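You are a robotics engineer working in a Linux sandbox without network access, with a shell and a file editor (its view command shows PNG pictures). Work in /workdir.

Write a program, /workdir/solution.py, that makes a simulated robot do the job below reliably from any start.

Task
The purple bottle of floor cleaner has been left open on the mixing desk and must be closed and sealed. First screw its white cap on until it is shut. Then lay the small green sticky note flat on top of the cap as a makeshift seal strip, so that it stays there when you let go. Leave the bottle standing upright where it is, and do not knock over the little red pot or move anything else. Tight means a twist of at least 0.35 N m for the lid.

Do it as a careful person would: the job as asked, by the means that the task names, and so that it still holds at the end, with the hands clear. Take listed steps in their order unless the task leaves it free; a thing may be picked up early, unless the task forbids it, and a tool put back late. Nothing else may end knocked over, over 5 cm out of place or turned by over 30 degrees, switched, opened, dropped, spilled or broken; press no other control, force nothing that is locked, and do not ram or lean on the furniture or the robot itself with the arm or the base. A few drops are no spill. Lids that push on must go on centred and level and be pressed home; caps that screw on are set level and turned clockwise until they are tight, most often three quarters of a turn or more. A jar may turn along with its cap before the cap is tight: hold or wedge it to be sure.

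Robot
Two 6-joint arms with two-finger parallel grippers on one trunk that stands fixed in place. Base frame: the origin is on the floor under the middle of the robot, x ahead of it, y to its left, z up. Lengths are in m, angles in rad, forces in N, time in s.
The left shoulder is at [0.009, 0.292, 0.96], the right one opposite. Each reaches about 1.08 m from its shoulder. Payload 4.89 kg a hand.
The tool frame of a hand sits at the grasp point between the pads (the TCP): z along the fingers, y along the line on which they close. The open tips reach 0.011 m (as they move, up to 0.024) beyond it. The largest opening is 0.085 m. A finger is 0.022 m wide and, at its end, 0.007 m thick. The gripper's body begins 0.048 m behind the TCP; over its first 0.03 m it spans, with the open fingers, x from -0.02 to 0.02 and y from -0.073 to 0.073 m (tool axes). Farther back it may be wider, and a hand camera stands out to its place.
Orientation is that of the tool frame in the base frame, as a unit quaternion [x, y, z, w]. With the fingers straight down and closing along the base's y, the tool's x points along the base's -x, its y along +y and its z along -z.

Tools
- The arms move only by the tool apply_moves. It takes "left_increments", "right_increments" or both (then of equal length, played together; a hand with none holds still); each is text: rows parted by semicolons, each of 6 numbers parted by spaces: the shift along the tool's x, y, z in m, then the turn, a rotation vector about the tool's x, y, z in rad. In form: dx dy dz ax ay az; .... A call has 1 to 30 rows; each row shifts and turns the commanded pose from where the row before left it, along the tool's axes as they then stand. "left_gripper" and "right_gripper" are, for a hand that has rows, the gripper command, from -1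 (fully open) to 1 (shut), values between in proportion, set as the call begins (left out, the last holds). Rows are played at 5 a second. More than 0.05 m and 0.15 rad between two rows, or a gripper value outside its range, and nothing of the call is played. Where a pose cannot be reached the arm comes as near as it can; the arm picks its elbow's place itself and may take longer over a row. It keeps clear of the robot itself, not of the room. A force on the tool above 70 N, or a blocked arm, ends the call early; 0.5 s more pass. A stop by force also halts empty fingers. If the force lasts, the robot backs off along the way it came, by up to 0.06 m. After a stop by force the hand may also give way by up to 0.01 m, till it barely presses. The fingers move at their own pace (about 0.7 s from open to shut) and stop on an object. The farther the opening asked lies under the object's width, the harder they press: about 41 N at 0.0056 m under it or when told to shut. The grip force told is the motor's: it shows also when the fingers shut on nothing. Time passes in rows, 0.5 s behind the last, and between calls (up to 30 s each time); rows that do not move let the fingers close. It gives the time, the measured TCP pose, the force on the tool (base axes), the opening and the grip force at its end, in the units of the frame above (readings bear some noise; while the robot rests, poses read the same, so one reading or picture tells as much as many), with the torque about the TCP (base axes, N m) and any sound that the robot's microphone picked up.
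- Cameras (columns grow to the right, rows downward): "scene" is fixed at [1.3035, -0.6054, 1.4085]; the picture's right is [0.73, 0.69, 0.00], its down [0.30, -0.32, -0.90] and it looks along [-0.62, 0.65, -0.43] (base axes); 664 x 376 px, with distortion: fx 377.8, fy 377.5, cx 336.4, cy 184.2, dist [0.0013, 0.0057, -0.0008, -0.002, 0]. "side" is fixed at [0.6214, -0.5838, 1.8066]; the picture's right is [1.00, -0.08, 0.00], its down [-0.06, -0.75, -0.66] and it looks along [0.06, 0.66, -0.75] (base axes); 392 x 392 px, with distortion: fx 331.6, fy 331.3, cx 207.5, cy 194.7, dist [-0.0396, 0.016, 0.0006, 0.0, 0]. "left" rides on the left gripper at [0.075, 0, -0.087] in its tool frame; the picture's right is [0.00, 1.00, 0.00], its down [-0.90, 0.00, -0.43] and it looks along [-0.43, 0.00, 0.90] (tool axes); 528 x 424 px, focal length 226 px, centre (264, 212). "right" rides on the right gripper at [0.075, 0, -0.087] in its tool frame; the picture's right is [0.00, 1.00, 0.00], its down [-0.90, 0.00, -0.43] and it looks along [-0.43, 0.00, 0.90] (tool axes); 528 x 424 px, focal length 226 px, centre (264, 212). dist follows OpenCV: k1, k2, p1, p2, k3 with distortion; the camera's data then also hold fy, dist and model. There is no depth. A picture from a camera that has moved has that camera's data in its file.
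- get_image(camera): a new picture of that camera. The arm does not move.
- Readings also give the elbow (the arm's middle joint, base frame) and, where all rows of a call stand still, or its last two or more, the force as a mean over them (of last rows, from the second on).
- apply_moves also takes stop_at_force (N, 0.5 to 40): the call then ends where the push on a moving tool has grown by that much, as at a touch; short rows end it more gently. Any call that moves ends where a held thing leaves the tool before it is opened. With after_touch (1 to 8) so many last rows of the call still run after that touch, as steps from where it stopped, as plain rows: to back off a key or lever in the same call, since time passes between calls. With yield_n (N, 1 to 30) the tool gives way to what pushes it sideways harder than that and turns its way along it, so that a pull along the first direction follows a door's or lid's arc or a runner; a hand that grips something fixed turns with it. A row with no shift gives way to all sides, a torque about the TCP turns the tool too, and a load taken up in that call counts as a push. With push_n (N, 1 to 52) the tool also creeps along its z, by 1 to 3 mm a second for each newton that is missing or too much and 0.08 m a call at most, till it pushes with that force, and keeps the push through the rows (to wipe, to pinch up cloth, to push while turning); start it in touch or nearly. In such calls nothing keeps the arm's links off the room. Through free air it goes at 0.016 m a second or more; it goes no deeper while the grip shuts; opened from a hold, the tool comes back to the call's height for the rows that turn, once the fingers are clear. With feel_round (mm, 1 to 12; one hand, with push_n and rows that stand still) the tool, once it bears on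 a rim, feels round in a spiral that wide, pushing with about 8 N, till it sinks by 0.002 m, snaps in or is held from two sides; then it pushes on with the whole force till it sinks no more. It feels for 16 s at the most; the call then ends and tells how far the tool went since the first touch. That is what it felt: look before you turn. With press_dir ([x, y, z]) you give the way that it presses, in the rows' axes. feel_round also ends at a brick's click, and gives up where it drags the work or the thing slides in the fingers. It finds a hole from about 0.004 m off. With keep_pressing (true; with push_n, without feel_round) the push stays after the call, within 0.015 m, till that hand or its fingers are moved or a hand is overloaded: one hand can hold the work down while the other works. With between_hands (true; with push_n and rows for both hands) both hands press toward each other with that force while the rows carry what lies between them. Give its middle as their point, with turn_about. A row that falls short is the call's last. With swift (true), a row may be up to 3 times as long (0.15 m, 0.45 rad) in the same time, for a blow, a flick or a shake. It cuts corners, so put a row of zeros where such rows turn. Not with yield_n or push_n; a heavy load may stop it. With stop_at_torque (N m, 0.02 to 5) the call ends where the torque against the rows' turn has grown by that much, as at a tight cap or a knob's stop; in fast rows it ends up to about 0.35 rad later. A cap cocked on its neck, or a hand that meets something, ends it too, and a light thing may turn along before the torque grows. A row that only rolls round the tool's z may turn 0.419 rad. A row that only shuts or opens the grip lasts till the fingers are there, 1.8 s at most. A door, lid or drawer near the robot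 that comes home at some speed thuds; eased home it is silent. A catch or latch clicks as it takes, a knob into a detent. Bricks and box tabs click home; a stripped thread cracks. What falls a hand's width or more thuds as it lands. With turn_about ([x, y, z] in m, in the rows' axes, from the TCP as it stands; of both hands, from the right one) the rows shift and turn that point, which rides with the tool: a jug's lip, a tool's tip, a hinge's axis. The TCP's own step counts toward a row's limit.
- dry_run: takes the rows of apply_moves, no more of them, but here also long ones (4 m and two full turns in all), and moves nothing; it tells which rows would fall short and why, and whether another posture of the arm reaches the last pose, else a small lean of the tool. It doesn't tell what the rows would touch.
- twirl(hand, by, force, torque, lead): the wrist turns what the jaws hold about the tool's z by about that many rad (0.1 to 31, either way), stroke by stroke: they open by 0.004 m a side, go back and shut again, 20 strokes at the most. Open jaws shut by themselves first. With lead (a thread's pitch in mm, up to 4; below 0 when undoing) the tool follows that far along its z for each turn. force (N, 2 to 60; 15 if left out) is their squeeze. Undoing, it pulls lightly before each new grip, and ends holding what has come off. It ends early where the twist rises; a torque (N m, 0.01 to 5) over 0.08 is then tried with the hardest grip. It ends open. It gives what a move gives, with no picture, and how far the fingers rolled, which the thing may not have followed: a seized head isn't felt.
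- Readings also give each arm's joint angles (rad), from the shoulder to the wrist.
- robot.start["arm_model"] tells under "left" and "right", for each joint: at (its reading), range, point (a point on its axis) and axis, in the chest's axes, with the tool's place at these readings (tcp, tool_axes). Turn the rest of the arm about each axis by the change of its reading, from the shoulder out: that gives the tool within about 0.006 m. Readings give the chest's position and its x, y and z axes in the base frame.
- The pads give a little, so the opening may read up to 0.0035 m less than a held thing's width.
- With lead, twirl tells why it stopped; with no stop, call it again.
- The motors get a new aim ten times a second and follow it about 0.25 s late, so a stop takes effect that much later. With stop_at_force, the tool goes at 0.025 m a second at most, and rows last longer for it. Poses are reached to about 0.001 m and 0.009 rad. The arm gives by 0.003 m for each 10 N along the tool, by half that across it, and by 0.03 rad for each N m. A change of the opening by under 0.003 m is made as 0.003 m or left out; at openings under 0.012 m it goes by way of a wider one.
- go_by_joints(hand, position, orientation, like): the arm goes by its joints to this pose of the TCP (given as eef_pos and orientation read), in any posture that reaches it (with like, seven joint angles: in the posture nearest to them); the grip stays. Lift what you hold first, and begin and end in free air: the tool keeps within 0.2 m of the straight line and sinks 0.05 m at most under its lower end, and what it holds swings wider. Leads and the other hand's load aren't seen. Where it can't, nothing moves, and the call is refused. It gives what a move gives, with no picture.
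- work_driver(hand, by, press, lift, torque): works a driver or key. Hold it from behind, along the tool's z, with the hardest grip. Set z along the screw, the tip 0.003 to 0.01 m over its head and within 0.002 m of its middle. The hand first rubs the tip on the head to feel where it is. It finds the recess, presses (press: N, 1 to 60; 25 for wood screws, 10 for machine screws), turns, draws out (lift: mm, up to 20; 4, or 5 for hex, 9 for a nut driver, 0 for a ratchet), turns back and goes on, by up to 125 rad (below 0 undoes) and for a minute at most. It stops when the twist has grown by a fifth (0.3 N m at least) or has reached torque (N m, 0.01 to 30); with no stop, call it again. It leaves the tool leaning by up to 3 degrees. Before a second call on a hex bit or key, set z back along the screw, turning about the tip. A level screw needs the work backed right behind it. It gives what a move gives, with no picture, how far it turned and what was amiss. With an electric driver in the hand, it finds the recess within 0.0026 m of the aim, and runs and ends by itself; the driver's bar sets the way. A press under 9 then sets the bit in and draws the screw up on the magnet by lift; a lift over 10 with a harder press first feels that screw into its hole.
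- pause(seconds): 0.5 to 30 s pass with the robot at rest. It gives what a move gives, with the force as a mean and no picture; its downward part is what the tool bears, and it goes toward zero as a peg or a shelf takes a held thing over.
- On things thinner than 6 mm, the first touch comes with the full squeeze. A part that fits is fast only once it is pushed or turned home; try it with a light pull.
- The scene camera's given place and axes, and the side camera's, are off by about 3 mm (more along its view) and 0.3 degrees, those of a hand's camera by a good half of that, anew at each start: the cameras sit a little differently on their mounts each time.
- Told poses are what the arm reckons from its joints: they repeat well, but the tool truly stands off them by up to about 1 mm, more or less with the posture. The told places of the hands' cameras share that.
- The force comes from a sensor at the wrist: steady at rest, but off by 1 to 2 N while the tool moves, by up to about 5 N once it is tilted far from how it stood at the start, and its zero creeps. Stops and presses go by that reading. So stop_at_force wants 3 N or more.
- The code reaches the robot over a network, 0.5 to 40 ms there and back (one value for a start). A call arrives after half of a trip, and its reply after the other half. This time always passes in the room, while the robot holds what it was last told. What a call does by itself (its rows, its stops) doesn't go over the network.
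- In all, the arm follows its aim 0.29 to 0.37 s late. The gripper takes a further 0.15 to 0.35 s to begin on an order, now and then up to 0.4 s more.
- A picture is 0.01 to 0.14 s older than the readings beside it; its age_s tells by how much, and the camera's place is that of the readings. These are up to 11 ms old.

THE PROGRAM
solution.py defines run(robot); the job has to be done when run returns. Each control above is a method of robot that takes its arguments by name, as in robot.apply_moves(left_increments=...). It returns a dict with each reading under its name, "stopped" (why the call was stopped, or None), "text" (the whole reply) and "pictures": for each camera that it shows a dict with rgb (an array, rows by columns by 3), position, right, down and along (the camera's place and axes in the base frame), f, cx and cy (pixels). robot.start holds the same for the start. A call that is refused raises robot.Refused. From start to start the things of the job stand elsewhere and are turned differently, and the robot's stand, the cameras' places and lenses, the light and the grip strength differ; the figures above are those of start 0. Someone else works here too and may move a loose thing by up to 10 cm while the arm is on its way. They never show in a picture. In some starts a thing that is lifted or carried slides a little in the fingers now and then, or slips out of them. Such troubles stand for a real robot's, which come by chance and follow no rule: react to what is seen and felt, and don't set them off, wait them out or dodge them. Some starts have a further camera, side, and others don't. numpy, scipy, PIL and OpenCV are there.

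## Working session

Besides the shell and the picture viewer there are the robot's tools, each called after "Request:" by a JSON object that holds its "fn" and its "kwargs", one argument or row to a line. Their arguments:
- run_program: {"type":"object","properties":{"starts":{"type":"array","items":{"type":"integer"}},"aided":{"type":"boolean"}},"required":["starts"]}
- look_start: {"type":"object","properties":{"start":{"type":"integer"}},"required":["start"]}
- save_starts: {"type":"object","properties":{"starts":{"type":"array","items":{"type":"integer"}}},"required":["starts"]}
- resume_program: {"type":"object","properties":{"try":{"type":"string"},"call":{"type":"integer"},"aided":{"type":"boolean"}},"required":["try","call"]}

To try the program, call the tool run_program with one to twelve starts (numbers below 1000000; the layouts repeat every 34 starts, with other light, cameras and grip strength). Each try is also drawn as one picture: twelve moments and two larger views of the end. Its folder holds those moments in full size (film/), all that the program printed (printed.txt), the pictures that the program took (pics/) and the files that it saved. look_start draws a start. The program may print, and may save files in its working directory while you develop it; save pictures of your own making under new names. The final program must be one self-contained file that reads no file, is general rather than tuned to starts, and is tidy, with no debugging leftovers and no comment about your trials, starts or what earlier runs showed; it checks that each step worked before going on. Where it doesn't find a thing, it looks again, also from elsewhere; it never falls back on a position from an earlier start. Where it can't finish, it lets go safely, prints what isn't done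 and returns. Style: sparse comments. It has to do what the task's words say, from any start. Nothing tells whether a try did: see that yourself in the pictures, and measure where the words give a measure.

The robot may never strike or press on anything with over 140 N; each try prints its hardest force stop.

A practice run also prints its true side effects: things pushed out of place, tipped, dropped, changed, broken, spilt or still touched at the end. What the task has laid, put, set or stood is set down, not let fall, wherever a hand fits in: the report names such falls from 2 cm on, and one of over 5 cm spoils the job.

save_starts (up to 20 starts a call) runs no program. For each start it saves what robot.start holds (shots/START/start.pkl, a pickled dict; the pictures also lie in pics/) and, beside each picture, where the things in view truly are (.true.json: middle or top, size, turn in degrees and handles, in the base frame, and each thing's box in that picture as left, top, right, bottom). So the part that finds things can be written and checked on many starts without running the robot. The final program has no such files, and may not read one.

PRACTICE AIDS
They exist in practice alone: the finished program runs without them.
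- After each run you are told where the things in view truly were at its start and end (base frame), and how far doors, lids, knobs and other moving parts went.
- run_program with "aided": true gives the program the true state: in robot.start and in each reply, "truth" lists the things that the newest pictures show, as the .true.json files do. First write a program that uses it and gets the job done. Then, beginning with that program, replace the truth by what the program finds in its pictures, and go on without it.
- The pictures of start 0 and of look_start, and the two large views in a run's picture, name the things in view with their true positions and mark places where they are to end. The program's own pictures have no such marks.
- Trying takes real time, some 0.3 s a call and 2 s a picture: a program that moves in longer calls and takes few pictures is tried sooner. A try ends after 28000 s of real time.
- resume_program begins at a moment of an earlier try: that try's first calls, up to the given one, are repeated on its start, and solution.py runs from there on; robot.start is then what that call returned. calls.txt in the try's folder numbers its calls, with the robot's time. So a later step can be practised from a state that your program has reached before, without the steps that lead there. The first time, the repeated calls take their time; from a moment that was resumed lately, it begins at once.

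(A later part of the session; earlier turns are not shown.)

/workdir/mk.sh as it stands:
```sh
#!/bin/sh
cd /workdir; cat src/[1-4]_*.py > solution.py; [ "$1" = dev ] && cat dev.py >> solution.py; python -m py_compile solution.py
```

Request:
{"fn": "run_program", "kwargs": {
  "starts": [232,206,207],
  "aided": true
}}

```text
start 232: the program ran to its end; ended at 214 s after 144 calls; force stops 0; side effects: none; picture: runs/056_start232/film.png
truly, at the start (base frame, m): cleaner bottle middle [0.832, -0.003, 0.968], turned -45.0 degrees; sticky note middle [0.771, 0.078, 0.894], turned -45.0 degrees; lid middle [0.997, -0.176, 0.853], turned -45.0 degrees
truly, at the end (base frame, m): cleaner bottle middle [0.832, -0.003, 0.968], turned -44.0 degrees; sticky note middle [0.771, 0.078, 0.894], turned -45.0 degrees; lid middle [0.833, -0.003, 1.084], turned 62.0 degrees; earplug pot middle [0.771, 0.078, 0.869], turned -45.0 degrees; reverb fader middle [0.869, 0.283, 0.956], slid to 0.025 (shut 0.0, open 0.085); controller rewind button middle [0.921, 0.24, 0.956], slid to -0.0 (shut 0.0, open 0.003); master fader middle [0.899, 0.273, 0.965], slid to 0.042 (shut 0.0, open 0.085); controller stop button middle [0.941, 0.22, 0.956], slid to -0.0 (shut 0.0, open 0.003); controller play button middle [0.96, 0.2, 0.956], slid to -0.0 (shut 0.0, open 0.003); backing fader middle [0.856, 0.308, 0.961], slid to 0.0352 (shut 0.0, open 0.085); controller record button middle [0.98, 0.18, 0.956], slid to -0.0 (shut 0.0, open 0.003); vocal fader middle [0.84, 0.332, 0.965], slid to 0.042 (shut 0.0, open 0.085); jog wheel middle [0.99, 0.234, 0.986], turned to 0.0 degrees (shut 0.0, open 270.0); pad fader middle [0.818, 0.349, 0.962], slid to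 0.0378 (shut 0.0, open 0.085); master mute button middle [0.949, 0.324, 1.003], slid to -0.0 (shut 0.0, open 0.003); keys fader middle [0.795, 0.364, 0.959], slid to 0.0318 (shut 0.0, open 0.085)
truly, parts that move: reverb fader slides from 0 (shut) to 85 (open) mm: 25.5 at the start, 25 to 25.5 on the way, 25 at the end; master fader slides from 0 (shut) to 85 (open) mm: 42.5 at the start, 42 to 42.5 on the way, 42 at the end; backing fader slides from 0 (shut) to 85 (open) mm: 35.7 at the start, 35.2 to 35.7 on the way, 35.2 at the end; controller rewind button slides from 0 (shut) to 3 (open) mm: -0 at the start, -0 to -0 on the way, -0 at the end; vocal fader slides from 0 (shut) to 85 (open) mm: 42.5 at the start, 42 to 42.5 on the way, 42 at the end; controller stop button slides from 0 (shut) to 3 (open) mm: -0 at the start, -0 to -0 on the way, -0 at the end; pad fader slides from 0 (shut) to 85 (open) mm: 38.2 at the start, 37.8 to 38.2 on the way, 37.8 at the end; controller play button slides from 0 (shut) to 3 (open) mm: -0 at the start, -0 to -0 on the way, -0 at the end
The cap is tight and the note lies on it.

start 206: the program ran to its end; ended at 398 s after 283 calls; force stops 0; side effects: none; picture: runs/056_start206/film.png
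truly, at the start (base frame, m): cleaner bottle middle [1.015, 0.039, 0.968], turned 40.0 degrees; sticky note middle [0.806, 0.113, 0.894], turned -45.0 degrees; lid middle [1.032, -0.141, 0.853], turned -45.0 degrees
truly, at the end (base frame, m): cleaner bottle middle [1.022, 0.033, 0.968], turned -15.0 degrees; sticky note middle [0.805, 0.112, 0.894], turned -45.0 degrees; lid middle [1.022, 0.033, 1.084], turned -4.0 degrees; controller record button middle [1.016, 0.216, 0.956], slid to -0.0 (shut 0.0, open 0.003); controller play button middle [0.996, 0.236, 0.956], slid to -0.0 (shut 0.0, open 0.003); jog wheel middle [1.025, 0.269, 0.986], turned to 0.0 degrees (shut 0.0, open 270.0); controller stop button middle [0.976, 0.256, 0.956], slid to -0.0 (shut 0.0, open 0.003); controller rewind button middle [0.956, 0.275, 0.956], slid to -0.0 (shut 0.0, open 0.003); controller bounce button middle [1.074, 0.279, 1.007], slid to -0.0 (shut 0.0, open 0.003); controller click button middle [1.054, 0.299, 1.007], slid to -0.0 (shut 0.0, open 0.003); controller loop button middle [1.034, 0.318, 1.007], slid to -0.0 (shut 0.0, open 0.003); master fader middle [0.934, 0.309, 0.964], slid to 0.0416 (shut 0.0, open 0.085); controller undo button middle [1.092, 0.297, 1.023], slid to -0.0 (shut 0.0, open 0.003); controller mark button middle [1.072, 0.317, 1.023], slid to -0.0 (shut 0.0, open 0.003); controller save button middle [1.053, 0.337, 1.023], slid to -0.0 (shut 0.0, open 0.003); reverb fader middle [0.904, 0.318, 0.956], slid to 0.0246 (shut 0.0, open 0.085)
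truly, parts that move: controller play button slides from 0 (shut) to 3 (open) mm: -0 at the start, -0 to -0 on the way, -0 at the end; controller record button slides from 0 (shut) to 3 (open) mm: -0 at the start, -0 to -0 on the way, -0 at the end; controller stop button slides from 0 (shut) to 3 (open) mm: -0 at the start, -0 to -0 on the way, -0 at the end; jog wheel turns from 0 (shut) to 270 (open) degrees: 0 at the start, 0 to 0 on the way, 0 at the end; controller rewind button slides from 0 (shut) to 3 (open) mm: -0 at the start, -0 to -0 on the way, -0 at the end; master fader slides from 0 (shut) to 85 (open) mm: 42.5 at the start, 41.6 to 42.5 on the way, 41.6 at the end; controller click button slides from 0 (shut) to 3 (open) mm: -0 at the start, -0 to -0 on the way, -0 at the end; controller bounce button slides from 0 (shut) to 3 (open) mm: -0 at the start, -0 to -0 on the way, -0 at the end
Setback: the right hand stopped in row 1 (right hand): the held thing left the tool; the commanded pose is now the measured one
The cap is tight and the note lies on it.

start 207: the program ran to its end; ended at 281 s after 178 calls; force stops 0; side effects: none; picture: runs/056_start207/film.png
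truly, at the start (base frame, m): cleaner bottle middle [0.804, 0.019, 0.968], turned -143.0 degrees; sticky note middle [0.735, 0.113, 0.894], turned -45.0 degrees; lid middle [0.962, -0.141, 0.853], turned -45.0 degrees
truly, at the end (base frame, m): cleaner bottle middle [0.794, 0.02, 0.968], turned -167.0 degrees; sticky note middle [0.735, 0.114, 0.894], turned -45.0 degrees; lid middle [0.794, 0.02, 1.084], turned 39.0 degrees; earplug pot middle [0.735, 0.114, 0.869], turned -45.0 degrees; controller rewind button middle [0.886, 0.275, 0.956], slid to -0.0 (shut 0.0, open 0.003); controller stop button middle [0.905, 0.255, 0.956], slid to -0.0 (shut 0.0, open 0.003); master fader middle [0.863, 0.308, 0.964], slid to 0.0419 (shut 0.0, open 0.085); controller play button middle [0.925, 0.235, 0.956], slid to -0.0 (shut 0.0, open 0.003); reverb fader middle [0.834, 0.318, 0.956], slid to 0.0249 (shut 0.0, open 0.085); controller record button middle [0.945, 0.215, 0.956], slid to -0.0 (shut 0.0, open 0.003); backing fader middle [0.82, 0.343, 0.961], slid to 0.0351 (shut 0.0, open 0.085); jog wheel middle [0.955, 0.269, 0.986], turned to 0.0 degrees (shut 0.0, open 270.0); vocal fader middle [0.805, 0.367, 0.964], slid to 0.0419 (shut 0.0, open 0.085); pad fader middle [0.783, 0.384, 0.962], slid to 0.0376 (shut 0.0, open 0.085); master mute button middle [0.913, 0.359, 1.003], slid to -0.0 (shut 0.0, open 0.003); controller loop button middle [0.964, 0.318, 1.007], slid to -0.0 (shut 0.0, open 0.003)
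truly, parts that move: reverb fader slides from 0 (shut) to 85 (open) mm: 25.5 at the start, 24.9 to 25.5 on the way, 24.9 at the end; master fader slides from 0 (shut) to 85 (open) mm: 42.5 at the start, 41.9 to 42.5 on the way, 41.9 at the end; controller rewind button slides from 0 (shut) to 3 (open) mm: -0 at the start, -0 to -0 on the way, -0 at the end; backing fader slides from 0 (shut) to 85 (open) mm: 35.7 at the start, 35.1 to 35.7 on the way, 35.1 at the end; controller stop button slides from 0 (shut) to 3 (open) mm: -0 at the start, -0 to -0 on the way, -0 at the end; vocal fader slides from 0 (shut) to 85 (open) mm: 42.5 at the start, 41.9 to 42.5 on the way, 41.9 at the end; controller play button slides from 0 (shut) to 3 (open) mm: -0 at the start, -0 to -0 on the way, -0 at the end; pad fader slides from 0 (shut) to 85 (open) mm: 38.2 at the start, 37.6 to 38.2 on the way, 37.6 at the end
Setback: the right hand stopped in row 5 (right hand): the held thing left the tool; the commanded pose is now the measured one
The cap is tight and the note lies on it.
```

```bash
cd /workdir && for d in runs/056_*; do echo $d; sed -n '/> seat_cap/,$p' $d/dev.txt | sed 's/err \[[^]]*\]//' | awk 'NR<=4 || /LID/ || /2[2-9][0-9]:/ || /3[0-9][0-9]:/' | cut -c1-260; done
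```

```text
runs/056_start206
> seat_cap c73 t114 Lgap 62.4 Rgap 38.7 FL [3.9 0.5 8.4] FR [2.3 0.8 0.7]
      stop 74 stopped in row 2 (left hand): the held thing left the tool; the commanded pose is now the 
      stop 76 stopped in row 3 (right hand): the force on the tool changed by as much as was asked; the 
      stop 77 stopped in row 3 (left hand): the held thing left the tool; the commanded pose is now the 
220:0.14 > clamp_bottle c224 t319 Lgap 64.7 Rgap 39.3 FL [2.3 2.5 1.4] FR [1.  0.4 4.6]
224:0.15 225:0.15    34 c233 cap1 q0.90  tilt 0 y53 b-11.0
229:0.10 239:0.05 240:-0.00    35 c243 cap1 q0.95  tilt 0 y38 b-12.0
250:0.05 255:0.07    36 c252 cap1 q0.95  tilt 0 y24 b-12.0
265:0.29 269:0.33 270:0.43    37 c262 cap1 q0.94  tilt 0 y10 b-13.0
274:0.38 278:0.42 282:0.63    38 c272 cap1 q0.95  tilt 0 y-1 b-14.0
286:0.60 > leave_cap c275 t388 Lgap 58.4 Rgap 39.3 FL [ 1.7  4.3 20.3] FR [ 3.1 -2.6  4.9]
LID {'name': 'lid', 'centre': [1.022, 0.032, 1.084], 'size': [0.04, 0.04, 0.024], 'yaw': -4.0, 'tilt': 0, 'foot_top_z': [1.071, 1.096]} -15.0
runs/056_start207
> seat_cap c63 t98 Lgap 64.0 Rgap 39.2 FL [ 1.3 -0.9  6.5] FR [-0.1  0.1 -3.8]
      stop 65 stopped in row 3 (right hand): the force on the tool changed by as much as was asked; the 
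      stop 66 stopped in row 3 (right hand): it sank and bears again, or is held from two sides; the com
   18 c68 cap1 q0.94  tilt 0 y-38 b-144.0
215:-0.03 225:-0.07 > clamp_bottle c144 t227 Lgap 63.2 Rgap 39.2 FL [ 1.8 -3.1  6. ] FR [-0.1  1.4  2.3]
235:0.02 245:0.00 246:0.02    25 c154 cap1 q0.94  tilt 0 y75 b-153.0
256:0.19 260:0.23 264:0.19 268:0.16 272:0.11 282:2.06    26 c167 cap1 q0.88  tilt 0 y42 b-165.0
286:0.72 > leave_cap c170 t270 Lgap 44.4 Rgap 39.2 FL [-5.1 -7.9 20.4] FR [12.2  7.1 14. ]
LID {'name': 'lid', 'centre': [0.795, 0.023, 1.084], 'size': [0.04, 0.04, 0.024], 'yaw': 39.0, 'tilt': 1, 'foot_top_z': [1.071, 1.096]} -167.0
runs/056_start232
> seat_cap c46 t69 Lgap 52.0 Rgap 39.3 FL [-0.9  2.2  7.5] FR [ 1.1 -2.1 -1.5]
      stop 48 stopped in row 3 (right hand): the force on the tool changed by as much as was asked; the 
      stop 49 stopped in row 3 (right hand): it sank and bears again, or is held from two sides; the com
   12 c51 cap1 q0.97  tilt 0 y-36 b-45.0
180:0.09 190:0.13 194:0.12 204:0.10 214:0.05 220:0.11    18 c120 cap1 q0.94  tilt 0 y102 b-44.0
230:0.06 240:0.11 250:0.32 254:0.36 258:0.42 262:0.54    19 c133 cap1 q0.95  tilt 0 y64 b-44.0
266:0.61 > leave_cap c136 t204 Lgap 52.0 Rgap 39.6 FL [ 2.3  4.3 20.1] FR [-3.4 -4.3  4.1]
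LID {'name': 'lid', 'centre': [0.832, -0.004, 1.084], 'size': [0.04, 0.04, 0.024], 'yaw': 61.0, 'tilt': 0, 'foot_top_z': [1.072, 1.096]} -45.0
```

```bash
cd /workdir && ./mk.sh && diff -q solution.py runs/055_start210/solution.py && echo same
```

```text
same
```

Request:
{"fn": "run_program", "kwargs": {
  "starts": [246,248,249,250,252,253,254,255,256,257,258,259]
}}

```text
start 246: the program ran to its end; ended at 377 s after 230 calls; force stops 0; side effects: none; picture: runs/057_start246/film.png
truly, at the start (base frame, m): cleaner bottle middle [0.88, -0.034, 0.968], turned 32.0 degrees; sticky note middle [0.735, 0.113, 0.894], turned -45.0 degrees; lid middle [0.962, -0.141, 0.853], turned -45.0 degrees
truly, at the end (base frame, m): cleaner bottle middle [0.859, -0.021, 0.968], turned -34.0 degrees; sticky note middle [0.857, -0.021, 1.096], turned -34.0 degrees; lid middle [0.859, -0.021, 1.083], turned -16.0 degrees; earplug pot middle [0.734, 0.116, 0.869], turned -45.0 degrees; controller stop button middle [0.905, 0.255, 0.956], slid to -0.0 (shut 0.0, open 0.003); controller play button middle [0.925, 0.236, 0.956], slid to -0.0 (shut 0.0, open 0.003); controller rewind button middle [0.885, 0.275, 0.956], slid to -0.0 (shut 0.0, open 0.003); controller record button middle [0.945, 0.216, 0.956], slid to -0.0 (shut 0.0, open 0.003); master fader middle [0.863, 0.309, 0.964], slid to 0.0418 (shut 0.0, open 0.085); reverb fader middle [0.833, 0.318, 0.956], slid to 0.0248 (shut 0.0, open 0.085); jog wheel middle [0.955, 0.269, 0.986], turned to 0.0 degrees (shut 0.0, open 270.0); backing fader middle [0.82, 0.343, 0.961], slid to 0.035 (shut 0.0, open 0.085); vocal fader middle [0.805, 0.367, 0.964], slid to 0.0418 (shut 0.0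, open 0.085); controller loop button middle [0.964, 0.318, 1.007], slid to -0.0 (shut 0.0, open 0.003); controller click button middle [0.984, 0.299, 1.007], slid to -0.0 (shut 0.0, open 0.003); controller bounce button middle [1.003, 0.279, 1.007], slid to -0.0 (shut 0.0, open 0.003)
truly, parts that move: controller play button slides from 0 (shut) to 3 (open) mm: -0 at the start, -0 to -0 on the way, -0 at the end; controller record button slides from 0 (shut) to 3 (open) mm: -0 at the start, -0 to -0 on the way, -0 at the end; controller stop button slides from 0 (shut) to 3 (open) mm: -0 at the start, -0 to -0 on the way, -0 at the end; controller rewind button slides from 0 (shut) to 3 (open) mm: -0 at the start, -0 to -0 on the way, -0 at the end; jog wheel turns from 0 (shut) to 270 (open) degrees: 0 at the start, 0 to 0 on the way, 0 at the end; master fader slides from 0 (shut) to 85 (open) mm: 42.5 at the start, 41.8 to 42.5 on the way, 41.8 at the end; reverb fader slides from 0 (shut) to 85 (open) mm: 25.5 at the start, 24.8 to 25.5 on the way, 24.8 at the end; backing fader slides from 0 (shut) to 85 (open) mm: 35.7 at the start, 35 to 35.7 on the way, 35 at the end
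The cap is tight and the note lies on it.

start 248: the program ran to its end; ended at 292 s after 195 calls; force stops 0; side effects: none; picture: runs/057_start248/film.png
truly, at the start (base frame, m): cleaner bottle middle [0.847, 0.003, 0.968], turned -58.0 degrees; sticky note middle [0.735, 0.113, 0.894], turned -45.0 degrees; lid middle [0.962, -0.141, 0.853], turned -45.0 degrees
truly, at the end (base frame, m): cleaner bottle middle [0.85, 0.003, 0.968], turned -46.0 degrees; sticky note middle [0.849, 0.003, 1.096], turned -36.0 degrees; lid middle [0.85, 0.003, 1.084], turned 59.0 degrees; earplug pot middle [0.736, 0.113, 0.869], turned -45.0 degrees; controller rewind button middle [0.885, 0.275, 0.956], slid to -0.0 (shut 0.0, open 0.003); controller stop button middle [0.905, 0.255, 0.956], slid to -0.0 (shut 0.0, open 0.003); master fader middle [0.863, 0.309, 0.965], slid to 0.042 (shut 0.0, open 0.085); controller play button middle [0.925, 0.236, 0.956], slid to -0.0 (shut 0.0, open 0.003); reverb fader middle [0.834, 0.318, 0.956], slid to 0.025 (shut 0.0, open 0.085); controller record button middle [0.945, 0.216, 0.956], slid to -0.0 (shut 0.0, open 0.003); backing fader middle [0.82, 0.344, 0.961], slid to 0.0352 (shut 0.0, open 0.085); jog wheel middle [0.954, 0.269, 0.986], turned to 0.0 degrees (shut 0.0, open 270.0); vocal fader middle [0.805, 0.367, 0.965], slid to 0.042 (shut 0.0, open 0.085); pad fader middle [0.783, 0.384, 0.962], slid to 0.0378 (shut 0.0, open 0.085); master mute button middle [0.913, 0.359, 1.003], slid to -0.0 (shut 0.0, open 0.003); controller loop button middle [0.964, 0.318, 1.007], slid to -0.0 (shut 0.0, open 0.003)
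truly, parts that move: controller rewind button slides from 0 (shut) to 3 (open) mm: -0 at the start, -0 to -0 on the way, -0 at the end; controller stop button slides from 0 (shut) to 3 (open) mm: -0 at the start, -0 to -0 on the way, -0 at the end; reverb fader slides from 0 (shut) to 85 (open) mm: 25.5 at the start, 25 to 25.5 on the way, 25 at the end; master fader slides from 0 (shut) to 85 (open) mm: 42.5 at the start, 42 to 42.5 on the way, 42 at the end; controller play button slides from 0 (shut) to 3 (open) mm: -0 at the start, -0 to -0 on the way, -0 at the end; controller record button slides from 0 (shut) to 3 (open) mm: -0 at the start, -0 to -0 on the way, -0 at the end; backing fader slides from 0 (shut) to 85 (open) mm: 35.7 at the start, 35.2 to 35.7 on the way, 35.2 at the end; jog wheel turns from 0 (shut) to 270 (open) degrees: 0 at the start, 0 to 0 on the way, 0 at the end
The cap is tight and the note lies on it.

start 249: the program ran to its end; ended at 381 s after 239 calls; force stops 0; side effects: none; picture: runs/057_start249/film.png
truly, at the start (base frame, m): cleaner bottle middle [0.721, 0.015, 0.968], turned -71.0 degrees; sticky note middle [0.7, 0.149, 0.894], turned -45.0 degrees; lid middle [0.926, -0.106, 0.853], turned -45.0 degrees
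truly, at the end (base frame, m): cleaner bottle middle [0.715, 0.017, 0.968], turned -63.0 degrees; sticky note middle [0.714, 0.017, 1.096], turned -32.0 degrees; lid middle [0.715, 0.017, 1.084], turned 62.0 degrees; earplug pot middle [0.7, 0.149, 0.869], turned -46.0 degrees; reverb fader middle [0.798, 0.353, 0.956], slid to 0.0248 (shut 0.0, open 0.085); master fader middle [0.828, 0.344, 0.964], slid to 0.0418 (shut 0.0, open 0.085); backing fader middle [0.785, 0.379, 0.961], slid to 0.035 (shut 0.0, open 0.085); controller rewind button middle [0.85, 0.311, 0.956], slid to -0.0 (shut 0.0, open 0.003); desk mat middle [0.597, 0.297, 0.842], turned -45.0 degrees; controller stop button middle [0.87, 0.291, 0.956], slid to -0.0 (shut 0.0, open 0.003); vocal fader middle [0.769, 0.402, 0.964], slid to 0.0418 (shut 0.0, open 0.085); pad fader middle [0.747, 0.419, 0.962], slid to 0.0376 (shut 0.0, open 0.085); controller play button middle [0.89, 0.271, 0.956], slid to -0.0 (shut 0.0, open 0.003); computer keyboard middle [0.536, 0.329, 0.851], turned -45.0 degrees; keys fader middle [0.724, 0.435, 0.959], slid to 0.0316 (shut 0.0, open 0.085); controller record button middle [0.91, 0.251, 0.956], slid to -0.0 (shut 0.0, open 0.003)
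truly, parts that move: reverb fader slides from 0 (shut) to 85 (open) mm: 25.5 at the start, 24.8 to 25.5 on the way, 24.8 at the end; master fader slides from 0 (shut) to 85 (open) mm: 42.5 at the start, 41.8 to 42.5 on the way, 41.8 at the end; controller rewind button slides from 0 (shut) to 3 (open) mm: -0 at the start, -0 to -0 on the way, -0 at the end; backing fader slides from 0 (shut) to 85 (open) mm: 35.7 at the start, 35 to 35.7 on the way, 35 at the end; controller stop button slides from 0 (shut) to 3 (open) mm: -0 at the start, -0 to -0 on the way, -0 at the end; controller play button slides from 0 (shut) to 3 (open) mm: -0 at the start, -0 to -0 on the way, -0 at the end; vocal fader slides from 0 (shut) to 85 (open) mm: 42.5 at the start, 41.8 to 42.5 on the way, 41.8 at the end; controller record button slides from 0 (shut) to 3 (open) mm: -0 at the start, -0 to -0 on the way, -0 at the end
Setback: the right hand stopped in row 3 (right hand): the held thing left the tool; the commanded pose is now the measured one
Setback: the right hand stopped in row 6 (right hand): the held thing left the tool; the commanded pose is now the measured one
The cap is tight and the note lies on it.

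start 250: the program ran to its end; ended at 358 s after 197 calls; force stops 0; side effects: none; picture: runs/057_start250/film.png
truly, at the start (base frame, m): cleaner bottle middle [0.858, -0.054, 0.968], turned -68.0 degrees; sticky note middle [0.735, 0.113, 0.894], turned -45.0 degrees; lid middle [0.962, -0.141, 0.853], turned -45.0 degrees
truly, at the end (base frame, m): cleaner bottle middle [0.851, -0.05, 0.968], turned -41.0 degrees; sticky note middle [0.851, -0.051, 1.096], turned -40.0 degrees; lid middle [0.851, -0.05, 1.084], turned 82.0 degrees; earplug pot middle [0.733, 0.116, 0.869], turned -45.0 degrees; controller play button middle [0.925, 0.235, 0.956], slid to -0.0 (shut 0.0, open 0.003); controller stop button middle [0.905, 0.255, 0.956], slid to -0.0 (shut 0.0, open 0.003); controller record button middle [0.945, 0.215, 0.956], slid to -0.0 (shut 0.0, open 0.003); controller rewind button middle [0.886, 0.275, 0.956], slid to -0.0 (shut 0.0, open 0.003); master fader middle [0.863, 0.308, 0.964], slid to 0.0419 (shut 0.0, open 0.085); reverb fader middle [0.834, 0.318, 0.956], slid to 0.0249 (shut 0.0, open 0.085); jog wheel middle [0.955, 0.269, 0.986], turned to 0.0 degrees (shut 0.0, open 270.0); backing fader middle [0.82, 0.343, 0.961], slid to 0.0351 (shut 0.0, open 0.085); vocal fader middle [0.805, 0.367, 0.964], slid to 0.0419 (shut 0.0, open 0.085); controller click button middle [0.984, 0.298, 1.007], slid to -0.0 (shut 0.0, open 0.003); controller loop button middle [0.964, 0.318, 1.007], slid to -0.0 (shut 0.0, open 0.003); controller bounce button middle [1.003, 0.278, 1.007], slid to -0.0 (shut 0.0, open 0.003)
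truly, parts that move: controller play button slides from 0 (shut) to 3 (open) mm: -0 at the start, -0 to -0 on the way, -0 at the end; controller stop button slides from 0 (shut) to 3 (open) mm: -0 at the start, -0 to -0 on the way, -0 at the end; controller record button slides from 0 (shut) to 3 (open) mm: -0 at the start, -0 to -0 on the way, -0 at the end; controller rewind button slides from 0 (shut) to 3 (open) mm: -0 at the start, -0 to -0 on the way, -0 at the end; master fader slides from 0 (shut) to 85 (open) mm: 42.5 at the start, 41.9 to 42.5 on the way, 41.9 at the end; reverb fader slides from 0 (shut) to 85 (open) mm: 25.5 at the start, 24.9 to 25.5 on the way, 24.9 at the end; jog wheel turns from 0 (shut) to 270 (open) degrees: 0 at the start, 0 to 0 on the way, 0 at the end; backing fader slides from 0 (shut) to 85 (open) mm: 35.7 at the start, 35.1 to 35.7 on the way, 35.1 at the end
The cap is tight and the note lies on it.

start 252: the program ran to its end; ended at 307 s after 192 calls; force stops 0; side effects: none; picture: runs/057_start252/film.png
truly, at the start (base frame, m): cleaner bottle middle [0.81, 0.152, 0.968], turned -56.0 degrees; sticky note middle [0.735, 0.113, 0.894], turned -45.0 degrees; lid middle [0.962, -0.141, 0.853], turned -45.0 degrees
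truly, at the end (base frame, m): cleaner bottle middle [0.81, 0.153, 0.968], turned -53.0 degrees; sticky note middle [0.809, 0.152, 1.096], turned -27.0 degrees; lid middle [0.81, 0.153, 1.084], turned 63.0 degrees; vocal fader middle [0.805, 0.367, 0.965], slid to 0.042 (shut 0.0, open 0.085); backing fader middle [0.82, 0.344, 0.961], slid to 0.0352 (shut 0.0, open 0.085); pad fader middle [0.783, 0.384, 0.962], slid to 0.0377 (shut 0.0, open 0.085); reverb fader middle [0.833, 0.318, 0.956], slid to 0.025 (shut 0.0, open 0.085); keys fader middle [0.76, 0.4, 0.959], slid to 0.0318 (shut 0.0, open 0.085); master fader middle [0.863, 0.309, 0.965], slid to 0.042 (shut 0.0, open 0.085); guitar fader middle [0.741, 0.42, 0.96], slid to 0.0335 (shut 0.0, open 0.085); bass fader middle [0.727, 0.445, 0.965], slid to 0.042 (shut 0.0, open 0.085); vocal mute button middle [0.855, 0.417, 1.003], slid to -0.0 (shut 0.0, open 0.003); controller rewind button middle [0.885, 0.275, 0.956], slid to -0.0 (shut 0.0, open 0.003); backing mute button middle [0.874, 0.398, 1.003], slid to -0.0 (shut 0.0, open 0.003); pad mute button middle [0.835, 0.437, 1.003], slid to -0.0 (shut 0.0, open 0.003); reverb mute button middle [0.894, 0.378, 1.003], slid to -0.0 (shut 0.0, open 0.003)
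truly, parts that move: backing fader slides from 0 (shut) to 85 (open) mm: 35.7 at the start, 35.2 to 35.7 on the way, 35.2 at the end; vocal fader slides from 0 (shut) to 85 (open) mm: 42.5 at the start, 42 to 42.5 on the way, 42 at the end; reverb fader slides from 0 (shut) to 85 (open) mm: 25.5 at the start, 25 to 25.5 on the way, 25 at the end; pad fader slides from 0 (shut) to 85 (open) mm: 38.2 at the start, 37.7 to 38.2 on the way, 37.7 at the end; keys fader slides from 0 (shut) to 85 (open) mm: 32.3 at the start, 31.8 to 32.3 on the way, 31.8 at the end; master fader slides from 0 (shut) to 85 (open) mm: 42.5 at the start, 42 to 42.5 on the way, 42 at the end; guitar fader slides from 0 (shut) to 85 (open) mm: 34 at the start, 33.5 to 34 on the way, 33.5 at the end; controller rewind button slides from 0 (shut) to 3 (open) mm: -0 at the start, -0 to -0 on the way, -0 at the end
The cap is tight and the note lies on it.

start 253: the program ran to its end; ended at 302 s after 190 calls; force stops 0; side effects: none; picture: runs/057_start253/film.png
truly, at the start (base frame, m): cleaner bottle middle [0.96, -0.056, 0.968], turned -142.0 degrees; sticky note middle [0.806, 0.113, 0.894], turned -45.0 degrees; lid middle [1.032, -0.141, 0.853], turned -45.0 degrees
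truly, at the end (base frame, m): cleaner bottle middle [0.962, -0.057, 0.968], turned -143.0 degrees; sticky note middle [0.959, -0.057, 1.096], turned -34.0 degrees; lid middle [0.962, -0.057, 1.084], turned 63.0 degrees; earplug pot middle [0.806, 0.114, 0.869], turned -44.0 degrees; controller record button middle [1.016, 0.216, 0.956], slid to -0.0 (shut 0.0, open 0.003); controller play button middle [0.996, 0.236, 0.956], slid to -0.0 (shut 0.0, open 0.003); controller stop button middle [0.976, 0.255, 0.956], slid to -0.0 (shut 0.0, open 0.003); controller rewind button middle [0.956, 0.275, 0.956], slid to -0.0 (shut 0.0, open 0.003); jog wheel middle [1.025, 0.269, 0.986], turned to 0.0 degrees (shut 0.0, open 270.0); master fader middle [0.934, 0.309, 0.965], slid to 0.042 (shut 0.0, open 0.085); reverb fader middle [0.904, 0.318, 0.956], slid to 0.025 (shut 0.0, open 0.085); controller bounce button middle [1.074, 0.279, 1.007], slid to -0.0 (shut 0.0, open 0.003); controller click button middle [1.054, 0.298, 1.007], slid to -0.0 (shut 0.0, open 0.003); backing fader middle [0.891, 0.344, 0.961], slid to 0.0352 (shut 0.0, open 0.085); controller loop button middle [1.034, 0.318, 1.007], slid to -0.0 (shut 0.0, open 0.003); controller undo button middle [1.092, 0.297, 1.023], slid to -0.0 (shut 0.0, open 0.003)
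truly, parts that move: controller record button slides from 0 (shut) to 3 (open) mm: -0 at the start, -0 to -0 on the way, -0 at the end; controller play button slides from 0 (shut) to 3 (open) mm: -0 at the start, -0 to -0 on the way, -0 at the end; controller stop button slides from 0 (shut) to 3 (open) mm: -0 at the start, -0 to -0 on the way, -0 at the end; controller rewind button slides from 0 (shut) to 3 (open) mm: -0 at the start, -0 to -0 on the way, -0 at the end; jog wheel turns from 0 (shut) to 270 (open) degrees: 0 at the start, 0 to 0 on the way, 0 at the end; master fader slides from 0 (shut) to 85 (open) mm: 42.5 at the start, 42 to 42.5 on the way, 42 at the end; reverb fader slides from 0 (shut) to 85 (open) mm: 25.5 at the start, 25 to 25.5 on the way, 25 at the end; backing fader slides from 0 (shut) to 85 (open) mm: 35.7 at the start, 35.2 to 35.7 on the way, 35.2 at the end
The cap is tight and the note lies on it.

start 254: the program ran to its end; ended at 326 s after 218 calls; force stops 0; side effects: none; picture: runs/057_start254/film.png
truly, at the start (base frame, m): cleaner bottle middle [0.946, 0.102, 0.968], turned 22.0 degrees; sticky note middle [0.771, 0.149, 0.894], turned -45.0 degrees; lid middle [0.997, -0.106, 0.853], turned -45.0 degrees
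truly, at the end (base frame, m): cleaner bottle middle [0.961, 0.098, 0.968], turned -19.0 degrees; sticky note middle [0.961, 0.097, 1.096], turned -27.0 degrees; lid middle [0.961, 0.098, 1.084], turned 19.0 degrees; controller stop button middle [0.941, 0.291, 0.956], slid to -0.0 (shut 0.0, open 0.003); controller play button middle [0.96, 0.271, 0.956], slid to -0.0 (shut 0.0, open 0.003); controller rewind button middle [0.921, 0.311, 0.956], slid to -0.0 (shut 0.0, open 0.003); jog wheel middle [0.99, 0.305, 0.986], turned to 0.0 degrees (shut 0.0, open 270.0); controller record button middle [0.98, 0.251, 0.956], slid to -0.0 (shut 0.0, open 0.003); master fader middle [0.899, 0.344, 0.965], slid to 0.0419 (shut 0.0, open 0.085); reverb fader middle [0.869, 0.353, 0.956], slid to 0.0249 (shut 0.0, open 0.085); controller loop button middle [0.999, 0.354, 1.007], slid to -0.0 (shut 0.0, open 0.003); controller click button middle [1.019, 0.334, 1.007], slid to -0.0 (shut 0.0, open 0.003); backing fader middle [0.856, 0.379, 0.961], slid to 0.0351 (shut 0.0, open 0.085); controller bounce button middle [1.039, 0.314, 1.007], slid to -0.0 (shut 0.0, open 0.003); master mute button middle [0.949, 0.394, 1.003], slid to -0.0 (shut 0.0, open 0.003); reverb mute button middle [0.929, 0.414, 1.003], slid to -0.0 (shut 0.0, open 0.003)
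truly, parts that move: controller stop button slides from 0 (shut) to 3 (open) mm: -0 at the start, -0 to -0 on the way, -0 at the end; controller rewind button slides from 0 (shut) to 3 (open) mm: -0 at the start, -0 to -0 on the way, -0 at the end; controller play button slides from 0 (shut) to 3 (open) mm: -0 at the start, -0 to -0 on the way, -0 at the end; master fader slides from 0 (shut) to 85 (open) mm: 42.5 at the start, 41.9 to 42.5 on the way, 41.9 at the end; controller record button slides from 0 (shut) to 3 (open) mm: -0 at the start, -0 to -0 on the way, -0 at the end; jog wheel turns from 0 (shut) to 270 (open) degrees: 0 at the start, 0 to 0 on the way, 0 at the end; reverb fader slides from 0 (shut) to 85 (open) mm: 25.5 at the start, 24.9 to 25.5 on the way, 24.9 at the end; backing fader slides from 0 (shut) to 85 (open) mm: 35.7 at the start, 35.1 to 35.7 on the way, 35.1 at the end
The cap is tight and the note lies on it.

start 255: the program ran to its end; ended at 321 s after 204 calls; force stops 0; side effects: none; picture: runs/057_start255/film.png
truly, at the start (base frame, m): cleaner bottle middle [0.839, 0.11, 0.968], turned -34.0 degrees; sticky note middle [0.771, 0.078, 0.894], turned -45.0 degrees; lid middle [0.997, -0.177, 0.853], turned -45.0 degrees
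truly, at the end (base frame, m): cleaner bottle middle [0.838, 0.109, 0.968], turned -32.0 degrees; sticky note middle [0.838, 0.109, 1.096], turned -28.0 degrees; lid middle [0.838, 0.109, 1.084], turned 64.0 degrees; vocal fader middle [0.84, 0.331, 0.965], slid to 0.0419 (shut 0.0, open 0.085); backing fader middle [0.856, 0.308, 0.961], slid to 0.0351 (shut 0.0, open 0.085); pad fader middle [0.818, 0.348, 0.962], slid to 0.0377 (shut 0.0, open 0.085); reverb fader middle [0.869, 0.282, 0.956], slid to 0.0249 (shut 0.0, open 0.085); keys fader middle [0.795, 0.364, 0.959], slid to 0.0317 (shut 0.0, open 0.085); master fader middle [0.899, 0.273, 0.965], slid to 0.0419 (shut 0.0, open 0.085); guitar fader middle [0.777, 0.385, 0.96], slid to 0.0334 (shut 0.0, open 0.085); bass fader middle [0.763, 0.409, 0.965], slid to 0.0419 (shut 0.0, open 0.085); vocal mute button middle [0.89, 0.381, 1.003], slid to -0.0 (shut 0.0, open 0.003); controller rewind button middle [0.921, 0.239, 0.956], slid to -0.0 (shut 0.0, open 0.003); backing mute button middle [0.91, 0.362, 1.003], slid to -0.0 (shut 0.0, open 0.003); pad mute button middle [0.871, 0.401, 1.003], slid to -0.0 (shut 0.0, open 0.003); reverb mute button middle [0.929, 0.343, 1.003], slid to -0.0 (shut 0.0, open 0.003)
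truly, parts that move: vocal fader slides from 0 (shut) to 85 (open) mm: 42.5 at the start, 41.9 to 42.5 on the way, 41.9 at the end; pad fader slides from 0 (shut) to 85 (open) mm: 38.2 at the start, 37.7 to 38.2 on the way, 37.7 at the end; backing fader slides from 0 (shut) to 85 (open) mm: 35.7 at the start, 35.1 to 35.7 on the way, 35.1 at the end; reverb fader slides from 0 (shut) to 85 (open) mm: 25.5 at the start, 24.9 to 25.5 on the way, 24.9 at the end; keys fader slides from 0 (shut) to 85 (open) mm: 32.3 at the start, 31.7 to 32.3 on the way, 31.7 at the end; guitar fader slides from 0 (shut) to 85 (open) mm: 34 at the start, 33.4 to 34 on the way, 33.4 at the end; master fader slides from 0 (shut) to 85 (open) mm: 42.5 at the start, 41.9 to 42.5 on the way, 41.9 at the end; bass fader slides from 0 (shut) to 85 (open) mm: 42.5 at the start, 41.9 to 42.5 on the way, 41.9 at the end
The cap is tight and the note lies on it.

start 256: the program ran to its end; ended at 323 s after 207 calls; force stops 0; side effects: none; picture: runs/057_start256/film.png
truly, at the start (base frame, m): cleaner bottle middle [0.91, 0.068, 0.968], turned 156.0 degrees; sticky note middle [0.806, 0.113, 0.894], turned -45.0 degrees; lid middle [1.032, -0.141, 0.853], turned -45.0 degrees
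truly, at the end (base frame, m): cleaner bottle middle [0.91, 0.068, 0.968], turned 149.0 degrees; sticky note middle [0.906, 0.067, 1.096], turned -28.0 degrees; lid middle [0.91, 0.068, 1.083], turned 60.0 degrees; reverb fader middle [0.904, 0.318, 0.956], slid to 0.0249 (shut 0.0, open 0.085); master fader middle [0.934, 0.309, 0.965], slid to 0.0419 (shut 0.0, open 0.085); backing fader middle [0.891, 0.344, 0.961], slid to 0.0351 (shut 0.0, open 0.085); controller rewind button middle [0.956, 0.275, 0.956], slid to -0.0 (shut 0.0, open 0.003); controller stop button middle [0.976, 0.255, 0.956], slid to -0.0 (shut 0.0, open 0.003); earplug pot middle [0.806, 0.114, 0.869], turned -45.0 degrees; vocal fader middle [0.876, 0.367, 0.965], slid to 0.0419 (shut 0.0, open 0.085); controller play button middle [0.996, 0.236, 0.956], slid to -0.0 (shut 0.0, open 0.003); pad fader middle [0.854, 0.384, 0.962], slid to 0.0377 (shut 0.0, open 0.085); controller record button middle [1.016, 0.216, 0.956], slid to -0.0 (shut 0.0, open 0.003); jog wheel middle [1.025, 0.269, 0.986], turned to 0.0 degrees (shut 0.0, open 270.0); keys fader middle [0.83, 0.4, 0.959], slid to 0.0317 (shut 0.0, open 0.085); master mute button middle [0.984, 0.359, 1.003], slid to -0.0 (shut 0.0, open 0.003)
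truly, parts that move: reverb fader slides from 0 (shut) to 85 (open) mm: 25.5 at the start, 24.9 to 25.5 on the way, 24.9 at the end; master fader slides from 0 (shut) to 85 (open) mm: 42.5 at the start, 41.9 to 42.5 on the way, 41.9 at the end; backing fader slides from 0 (shut) to 85 (open) mm: 35.7 at the start, 35.1 to 35.7 on the way, 35.1 at the end; controller rewind button slides from 0 (shut) to 3 (open) mm: -0 at the start, -0 to -0 on the way, -0 at the end; controller stop button slides from 0 (shut) to 3 (open) mm: -0 at the start, -0 to -0 on the way, -0 at the end; vocal fader slides from 0 (shut) to 85 (open) mm: 42.5 at the start, 41.9 to 42.5 on the way, 41.9 at the end; controller play button slides from 0 (shut) to 3 (open) mm: -0 at the start, -0 to -0 on the way, -0 at the end; pad fader slides from 0 (shut) to 85 (open) mm: 38.2 at the start, 37.7 to 38.2 on the way, 37.7 at the end
The cap is tight and the note lies on it.

start 257: the program ran to its end; ended at 318 s after 203 calls; force stops 0; side effects: none; picture: runs/057_start257/film.png
truly, at the start (base frame, m): cleaner bottle middle [0.858, -0.086, 0.968], turned -123.0 degrees; sticky note middle [0.771, 0.078, 0.894], turned -45.0 degrees; lid middle [0.997, -0.176, 0.853], turned -45.0 degrees; computer keyboard middle [0.607, 0.258, 0.851], turned -45.0 degrees
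truly, at the end (base frame, m): cleaner bottle middle [0.859, -0.088, 0.968], turned -121.0 degrees; sticky note middle [0.857, -0.088, 1.096], turned -39.0 degrees; lid middle [0.859, -0.088, 1.083], turned 53.0 degrees; earplug pot middle [0.77, 0.079, 0.869], turned -45.0 degrees; controller stop button middle [0.941, 0.22, 0.956], slid to -0.0 (shut 0.0, open 0.003); controller play button middle [0.96, 0.2, 0.956], slid to -0.0 (shut 0.0, open 0.003); controller rewind button middle [0.921, 0.24, 0.956], slid to -0.0 (shut 0.0, open 0.003); controller record button middle [0.98, 0.18, 0.956], slid to -0.0 (shut 0.0, open 0.003); master fader middle [0.899, 0.273, 0.965], slid to 0.0419 (shut 0.0, open 0.085); reverb fader middle [0.869, 0.283, 0.956], slid to 0.0249 (shut 0.0, open 0.085); jog wheel middle [0.99, 0.234, 0.986], turned to 0.0 degrees (shut 0.0, open 270.0); backing fader middle [0.856, 0.308, 0.961], slid to 0.0351 (shut 0.0, open 0.085); vocal fader middle [0.84, 0.332, 0.965], slid to 0.0419 (shut 0.0, open 0.085); pad fader middle [0.818, 0.349, 0.962], slid to 0.0377 (shut 0.0, open 0.085); controller loop button middle [0.999, 0.283, 1.007], slid to -0.0 (shut 0.0, open 0.003); controller click button middle [1.019, 0.263, 1.007], slid to -0.0 (shut 0.0, open 0.003)
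truly, parts that move: controller stop button slides from 0 (shut) to 3 (open) mm: -0 at the start, -0 to -0 on the way, -0 at the end; controller rewind button slides from 0 (shut) to 3 (open) mm: -0 at the start, -0 to -0 on the way, -0 at the end; controller play button slides from 0 (shut) to 3 (open) mm: -0 at the start, -0 to -0 on the way, -0 at the end; controller record button slides from 0 (shut) to 3 (open) mm: -0 at the start, -0 to -0 on the way, -0 at the end; master fader slides from 0 (shut) to 85 (open) mm: 42.5 at the start, 41.9 to 42.5 on the way, 41.9 at the end; reverb fader slides from 0 (shut) to 85 (open) mm: 25.5 at the start, 24.9 to 25.5 on the way, 24.9 at the end; backing fader slides from 0 (shut) to 85 (open) mm: 35.7 at the start, 35.1 to 35.7 on the way, 35.1 at the end; jog wheel turns from 0 (shut) to 270 (open) degrees: 0 at the start, 0 to 0 on the way, 0 at the end
The cap is tight and the note lies on it.

start 258: the program ran to its end; ended at 307 s after 196 calls; force stops 0; side effects: none; picture: runs/057_start258/film.png
truly, at the start (base frame, m): cleaner bottle middle [0.8, 0.139, 0.968], turned 135.0 degrees; sticky note middle [0.7, 0.148, 0.894], turned -45.0 degrees; lid middle [0.926, -0.106, 0.853], turned -45.0 degrees; computer keyboard middle [0.537, 0.329, 0.851], turned -45.0 degrees; desk mat middle [0.597, 0.296, 0.842], turned -45.0 degrees; keys fader middle [0.725, 0.435, 0.96], slid to 0.0323 (shut 0.0, open 0.085); guitar fader middle [0.706, 0.455, 0.96], slid to 0.034 (shut 0.0, open 0.085); pad fader middle [0.748, 0.419, 0.963], slid to 0.0382 (shut 0.0, open 0.085); earplug pot middle [0.7, 0.148, 0.869], turned -45.0 degrees; bass fader middle [0.692, 0.48, 0.965], slid to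 0.0425 (shut 0.0, open 0.085); vocal fader middle [0.77, 0.402, 0.965], slid to 0.0425 (shut 0.0, open 0.085); room fader middle [0.669, 0.495, 0.961], slid to 0.0357 (shut 0.0, open 0.085); backing fader middle [0.785, 0.379, 0.961], slid to 0.0357 (shut 0.0, open 0.085); reverb fader middle [0.799, 0.353, 0.956], slid to 0.0255 (shut 0.0, open 0.085); overhead fader middle [0.648, 0.514, 0.96], slid to 0.034 (shut 0.0, open 0.085); tom fader middle [0.631, 0.536, 0.963], slid to 0.0382 (shut 0.0, open 0.085)
truly, at the end (base frame, m): cleaner bottle middle [0.798, 0.138, 0.968], turned 142.0 degrees; sticky note middle [0.799, 0.138, 1.096], turned -28.0 degrees; lid middle [0.798, 0.138, 1.084], turned 59.0 degrees; reverb fader middle [0.798, 0.353, 0.956], slid to 0.025 (shut 0.0, open 0.085); backing fader middle [0.785, 0.379, 0.961], slid to 0.0352 (shut 0.0, open 0.085); master fader middle [0.828, 0.344, 0.965], slid to 0.042 (shut 0.0, open 0.085); vocal fader middle [0.77, 0.402, 0.965], slid to 0.042 (shut 0.0, open 0.085); controller rewind button middle [0.85, 0.31, 0.956], slid to -0.0 (shut 0.0, open 0.003); pad fader middle [0.748, 0.419, 0.962], slid to 0.0377 (shut 0.0, open 0.085); controller stop button middle [0.87, 0.29, 0.956], slid to -0.0 (shut 0.0, open 0.003); keys fader middle [0.725, 0.435, 0.959], slid to 0.0318 (shut 0.0, open 0.085); controller play button middle [0.89, 0.271, 0.956], slid to -0.0 (shut 0.0, open 0.003); reverb mute button middle [0.859, 0.413, 1.003], slid to -0.0 (shut 0.0, open 0.003); earplug pot middle [0.7, 0.149, 0.869], turned -45.0 degrees; master mute button middle [0.878, 0.394, 1.003], slid to -0.0 (shut 0.0, open 0.003); backing mute button middle [0.839, 0.433, 1.003], slid to -0.0 (shut 0.0, open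 0.003)
truly, parts that move: keys fader slides from 0 (shut) to 85 (open) mm: 32.3 at the start, 31.8 to 32.3 on the way, 31.8 at the end; guitar fader slides from 0 (shut) to 85 (open) mm: 34 at the start, 33.5 to 34 on the way, 33.5 at the end; pad fader slides from 0 (shut) to 85 (open) mm: 38.2 at the start, 37.7 to 38.2 on the way, 37.7 at the end; bass fader slides from 0 (shut) to 85 (open) mm: 42.5 at the start, 42 to 42.5 on the way, 42 at the end; vocal fader slides from 0 (shut) to 85 (open) mm: 42.5 at the start, 42 to 42.5 on the way, 42 at the end; room fader slides from 0 (shut) to 85 (open) mm: 35.7 at the start, 35.2 to 35.7 on the way, 35.2 at the end; backing fader slides from 0 (shut) to 85 (open) mm: 35.7 at the start, 35.2 to 35.7 on the way, 35.2 at the end; reverb fader slides from 0 (shut) to 85 (open) mm: 25.5 at the start, 25 to 25.5 on the way, 25 at the end
The cap is tight and the note lies on it.

start 259: the program ran to its end; ended at 314 s after 198 calls; force stops 0; side effects: none; picture: runs/057_start259/film.png
truly, at the start (base frame, m): cleaner bottle middle [0.892, 0.128, 0.968], turned 99.0 degrees; sticky note middle [0.771, 0.148, 0.894], turned -45.0 degrees; lid middle [0.997, -0.106, 0.853], turned -45.0 degrees
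truly, at the end (base frame, m): cleaner bottle middle [0.889, 0.126, 0.968], turned 105.0 degrees; sticky note middle [0.889, 0.126, 1.096], turned -27.0 degrees; lid middle [0.889, 0.126, 1.084], turned 68.0 degrees; reverb fader middle [0.869, 0.353, 0.956], slid to 0.0249 (shut 0.0, open 0.085); master fader middle [0.899, 0.344, 0.965], slid to 0.0419 (shut 0.0, open 0.085); backing fader middle [0.856, 0.379, 0.961], slid to 0.0351 (shut 0.0, open 0.085); controller rewind button middle [0.921, 0.31, 0.956], slid to -0.0 (shut 0.0, open 0.003); controller stop button middle [0.941, 0.29, 0.956], slid to -0.0 (shut 0.0, open 0.003); vocal fader middle [0.84, 0.402, 0.965], slid to 0.0419 (shut 0.0, open 0.085); controller play button middle [0.961, 0.271, 0.956], slid to -0.0 (shut 0.0, open 0.003); pad fader middle [0.818, 0.419, 0.962], slid to 0.0377 (shut 0.0, open 0.085); earplug pot middle [0.77, 0.149, 0.869], turned -45.0 degrees; jog wheel middle [0.99, 0.304, 0.986], turned to 0.0 degrees (shut 0.0, open 270.0); controller record button middle [0.98, 0.251, 0.956], slid to -0.0 (shut 0.0, open 0.003); master mute button middle [0.949, 0.394, 1.003], slid to -0.0 (shut 0.0, open 0.003); keys fader middle [0.795, 0.435, 0.959], slid to 0.0317 (shut 0.0, open 0.085)
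truly, parts that move: reverb fader slides from 0 (shut) to 85 (open) mm: 25.5 at the start, 24.9 to 25.5 on the way, 24.9 at the end; master fader slides from 0 (shut) to 85 (open) mm: 42.5 at the start, 41.9 to 42.5 on the way, 41.9 at the end; backing fader slides from 0 (shut) to 85 (open) mm: 35.7 at the start, 35.1 to 35.7 on the way, 35.1 at the end; controller rewind button slides from 0 (shut) to 3 (open) mm: -0 at the start, -0 to -0 on the way, -0 at the end; controller stop button slides from 0 (shut) to 3 (open) mm: -0 at the start, -0 to -0 on the way, -0 at the end; vocal fader slides from 0 (shut) to 85 (open) mm: 42.5 at the start, 41.9 to 42.5 on the way, 41.9 at the end; controller play button slides from 0 (shut) to 3 (open) mm: -0 at the start, -0 to -0 on the way, -0 at the end; pad fader slides from 0 (shut) to 85 (open) mm: 38.2 at the start, 37.7 to 38.2 on the way, 37.7 at the end
The cap is tight and the note lies on it.
```

```bash
cd /workdir && cat > ends.py <<'E'
import cv2,glob,numpy as np,sys
ims=[]
for d in sorted(glob.glob(f'runs/{sys.argv[1]}_*')):
    f=sorted(glob.glob(d+'/pics/*.png'))[-1]; a=cv2.imread(f)[90:330,144:384].copy()
    cv2.putText(a,d[-3:],(4,18),0,0.6,(0,255,255),2); ims.append(a)
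cv2.imwrite('v/k.png',np.vstack([np.hstack(ims[:6]),np.hstack(ims[6:])]))
E
python ends.py 057
```

```text
(no output)
```

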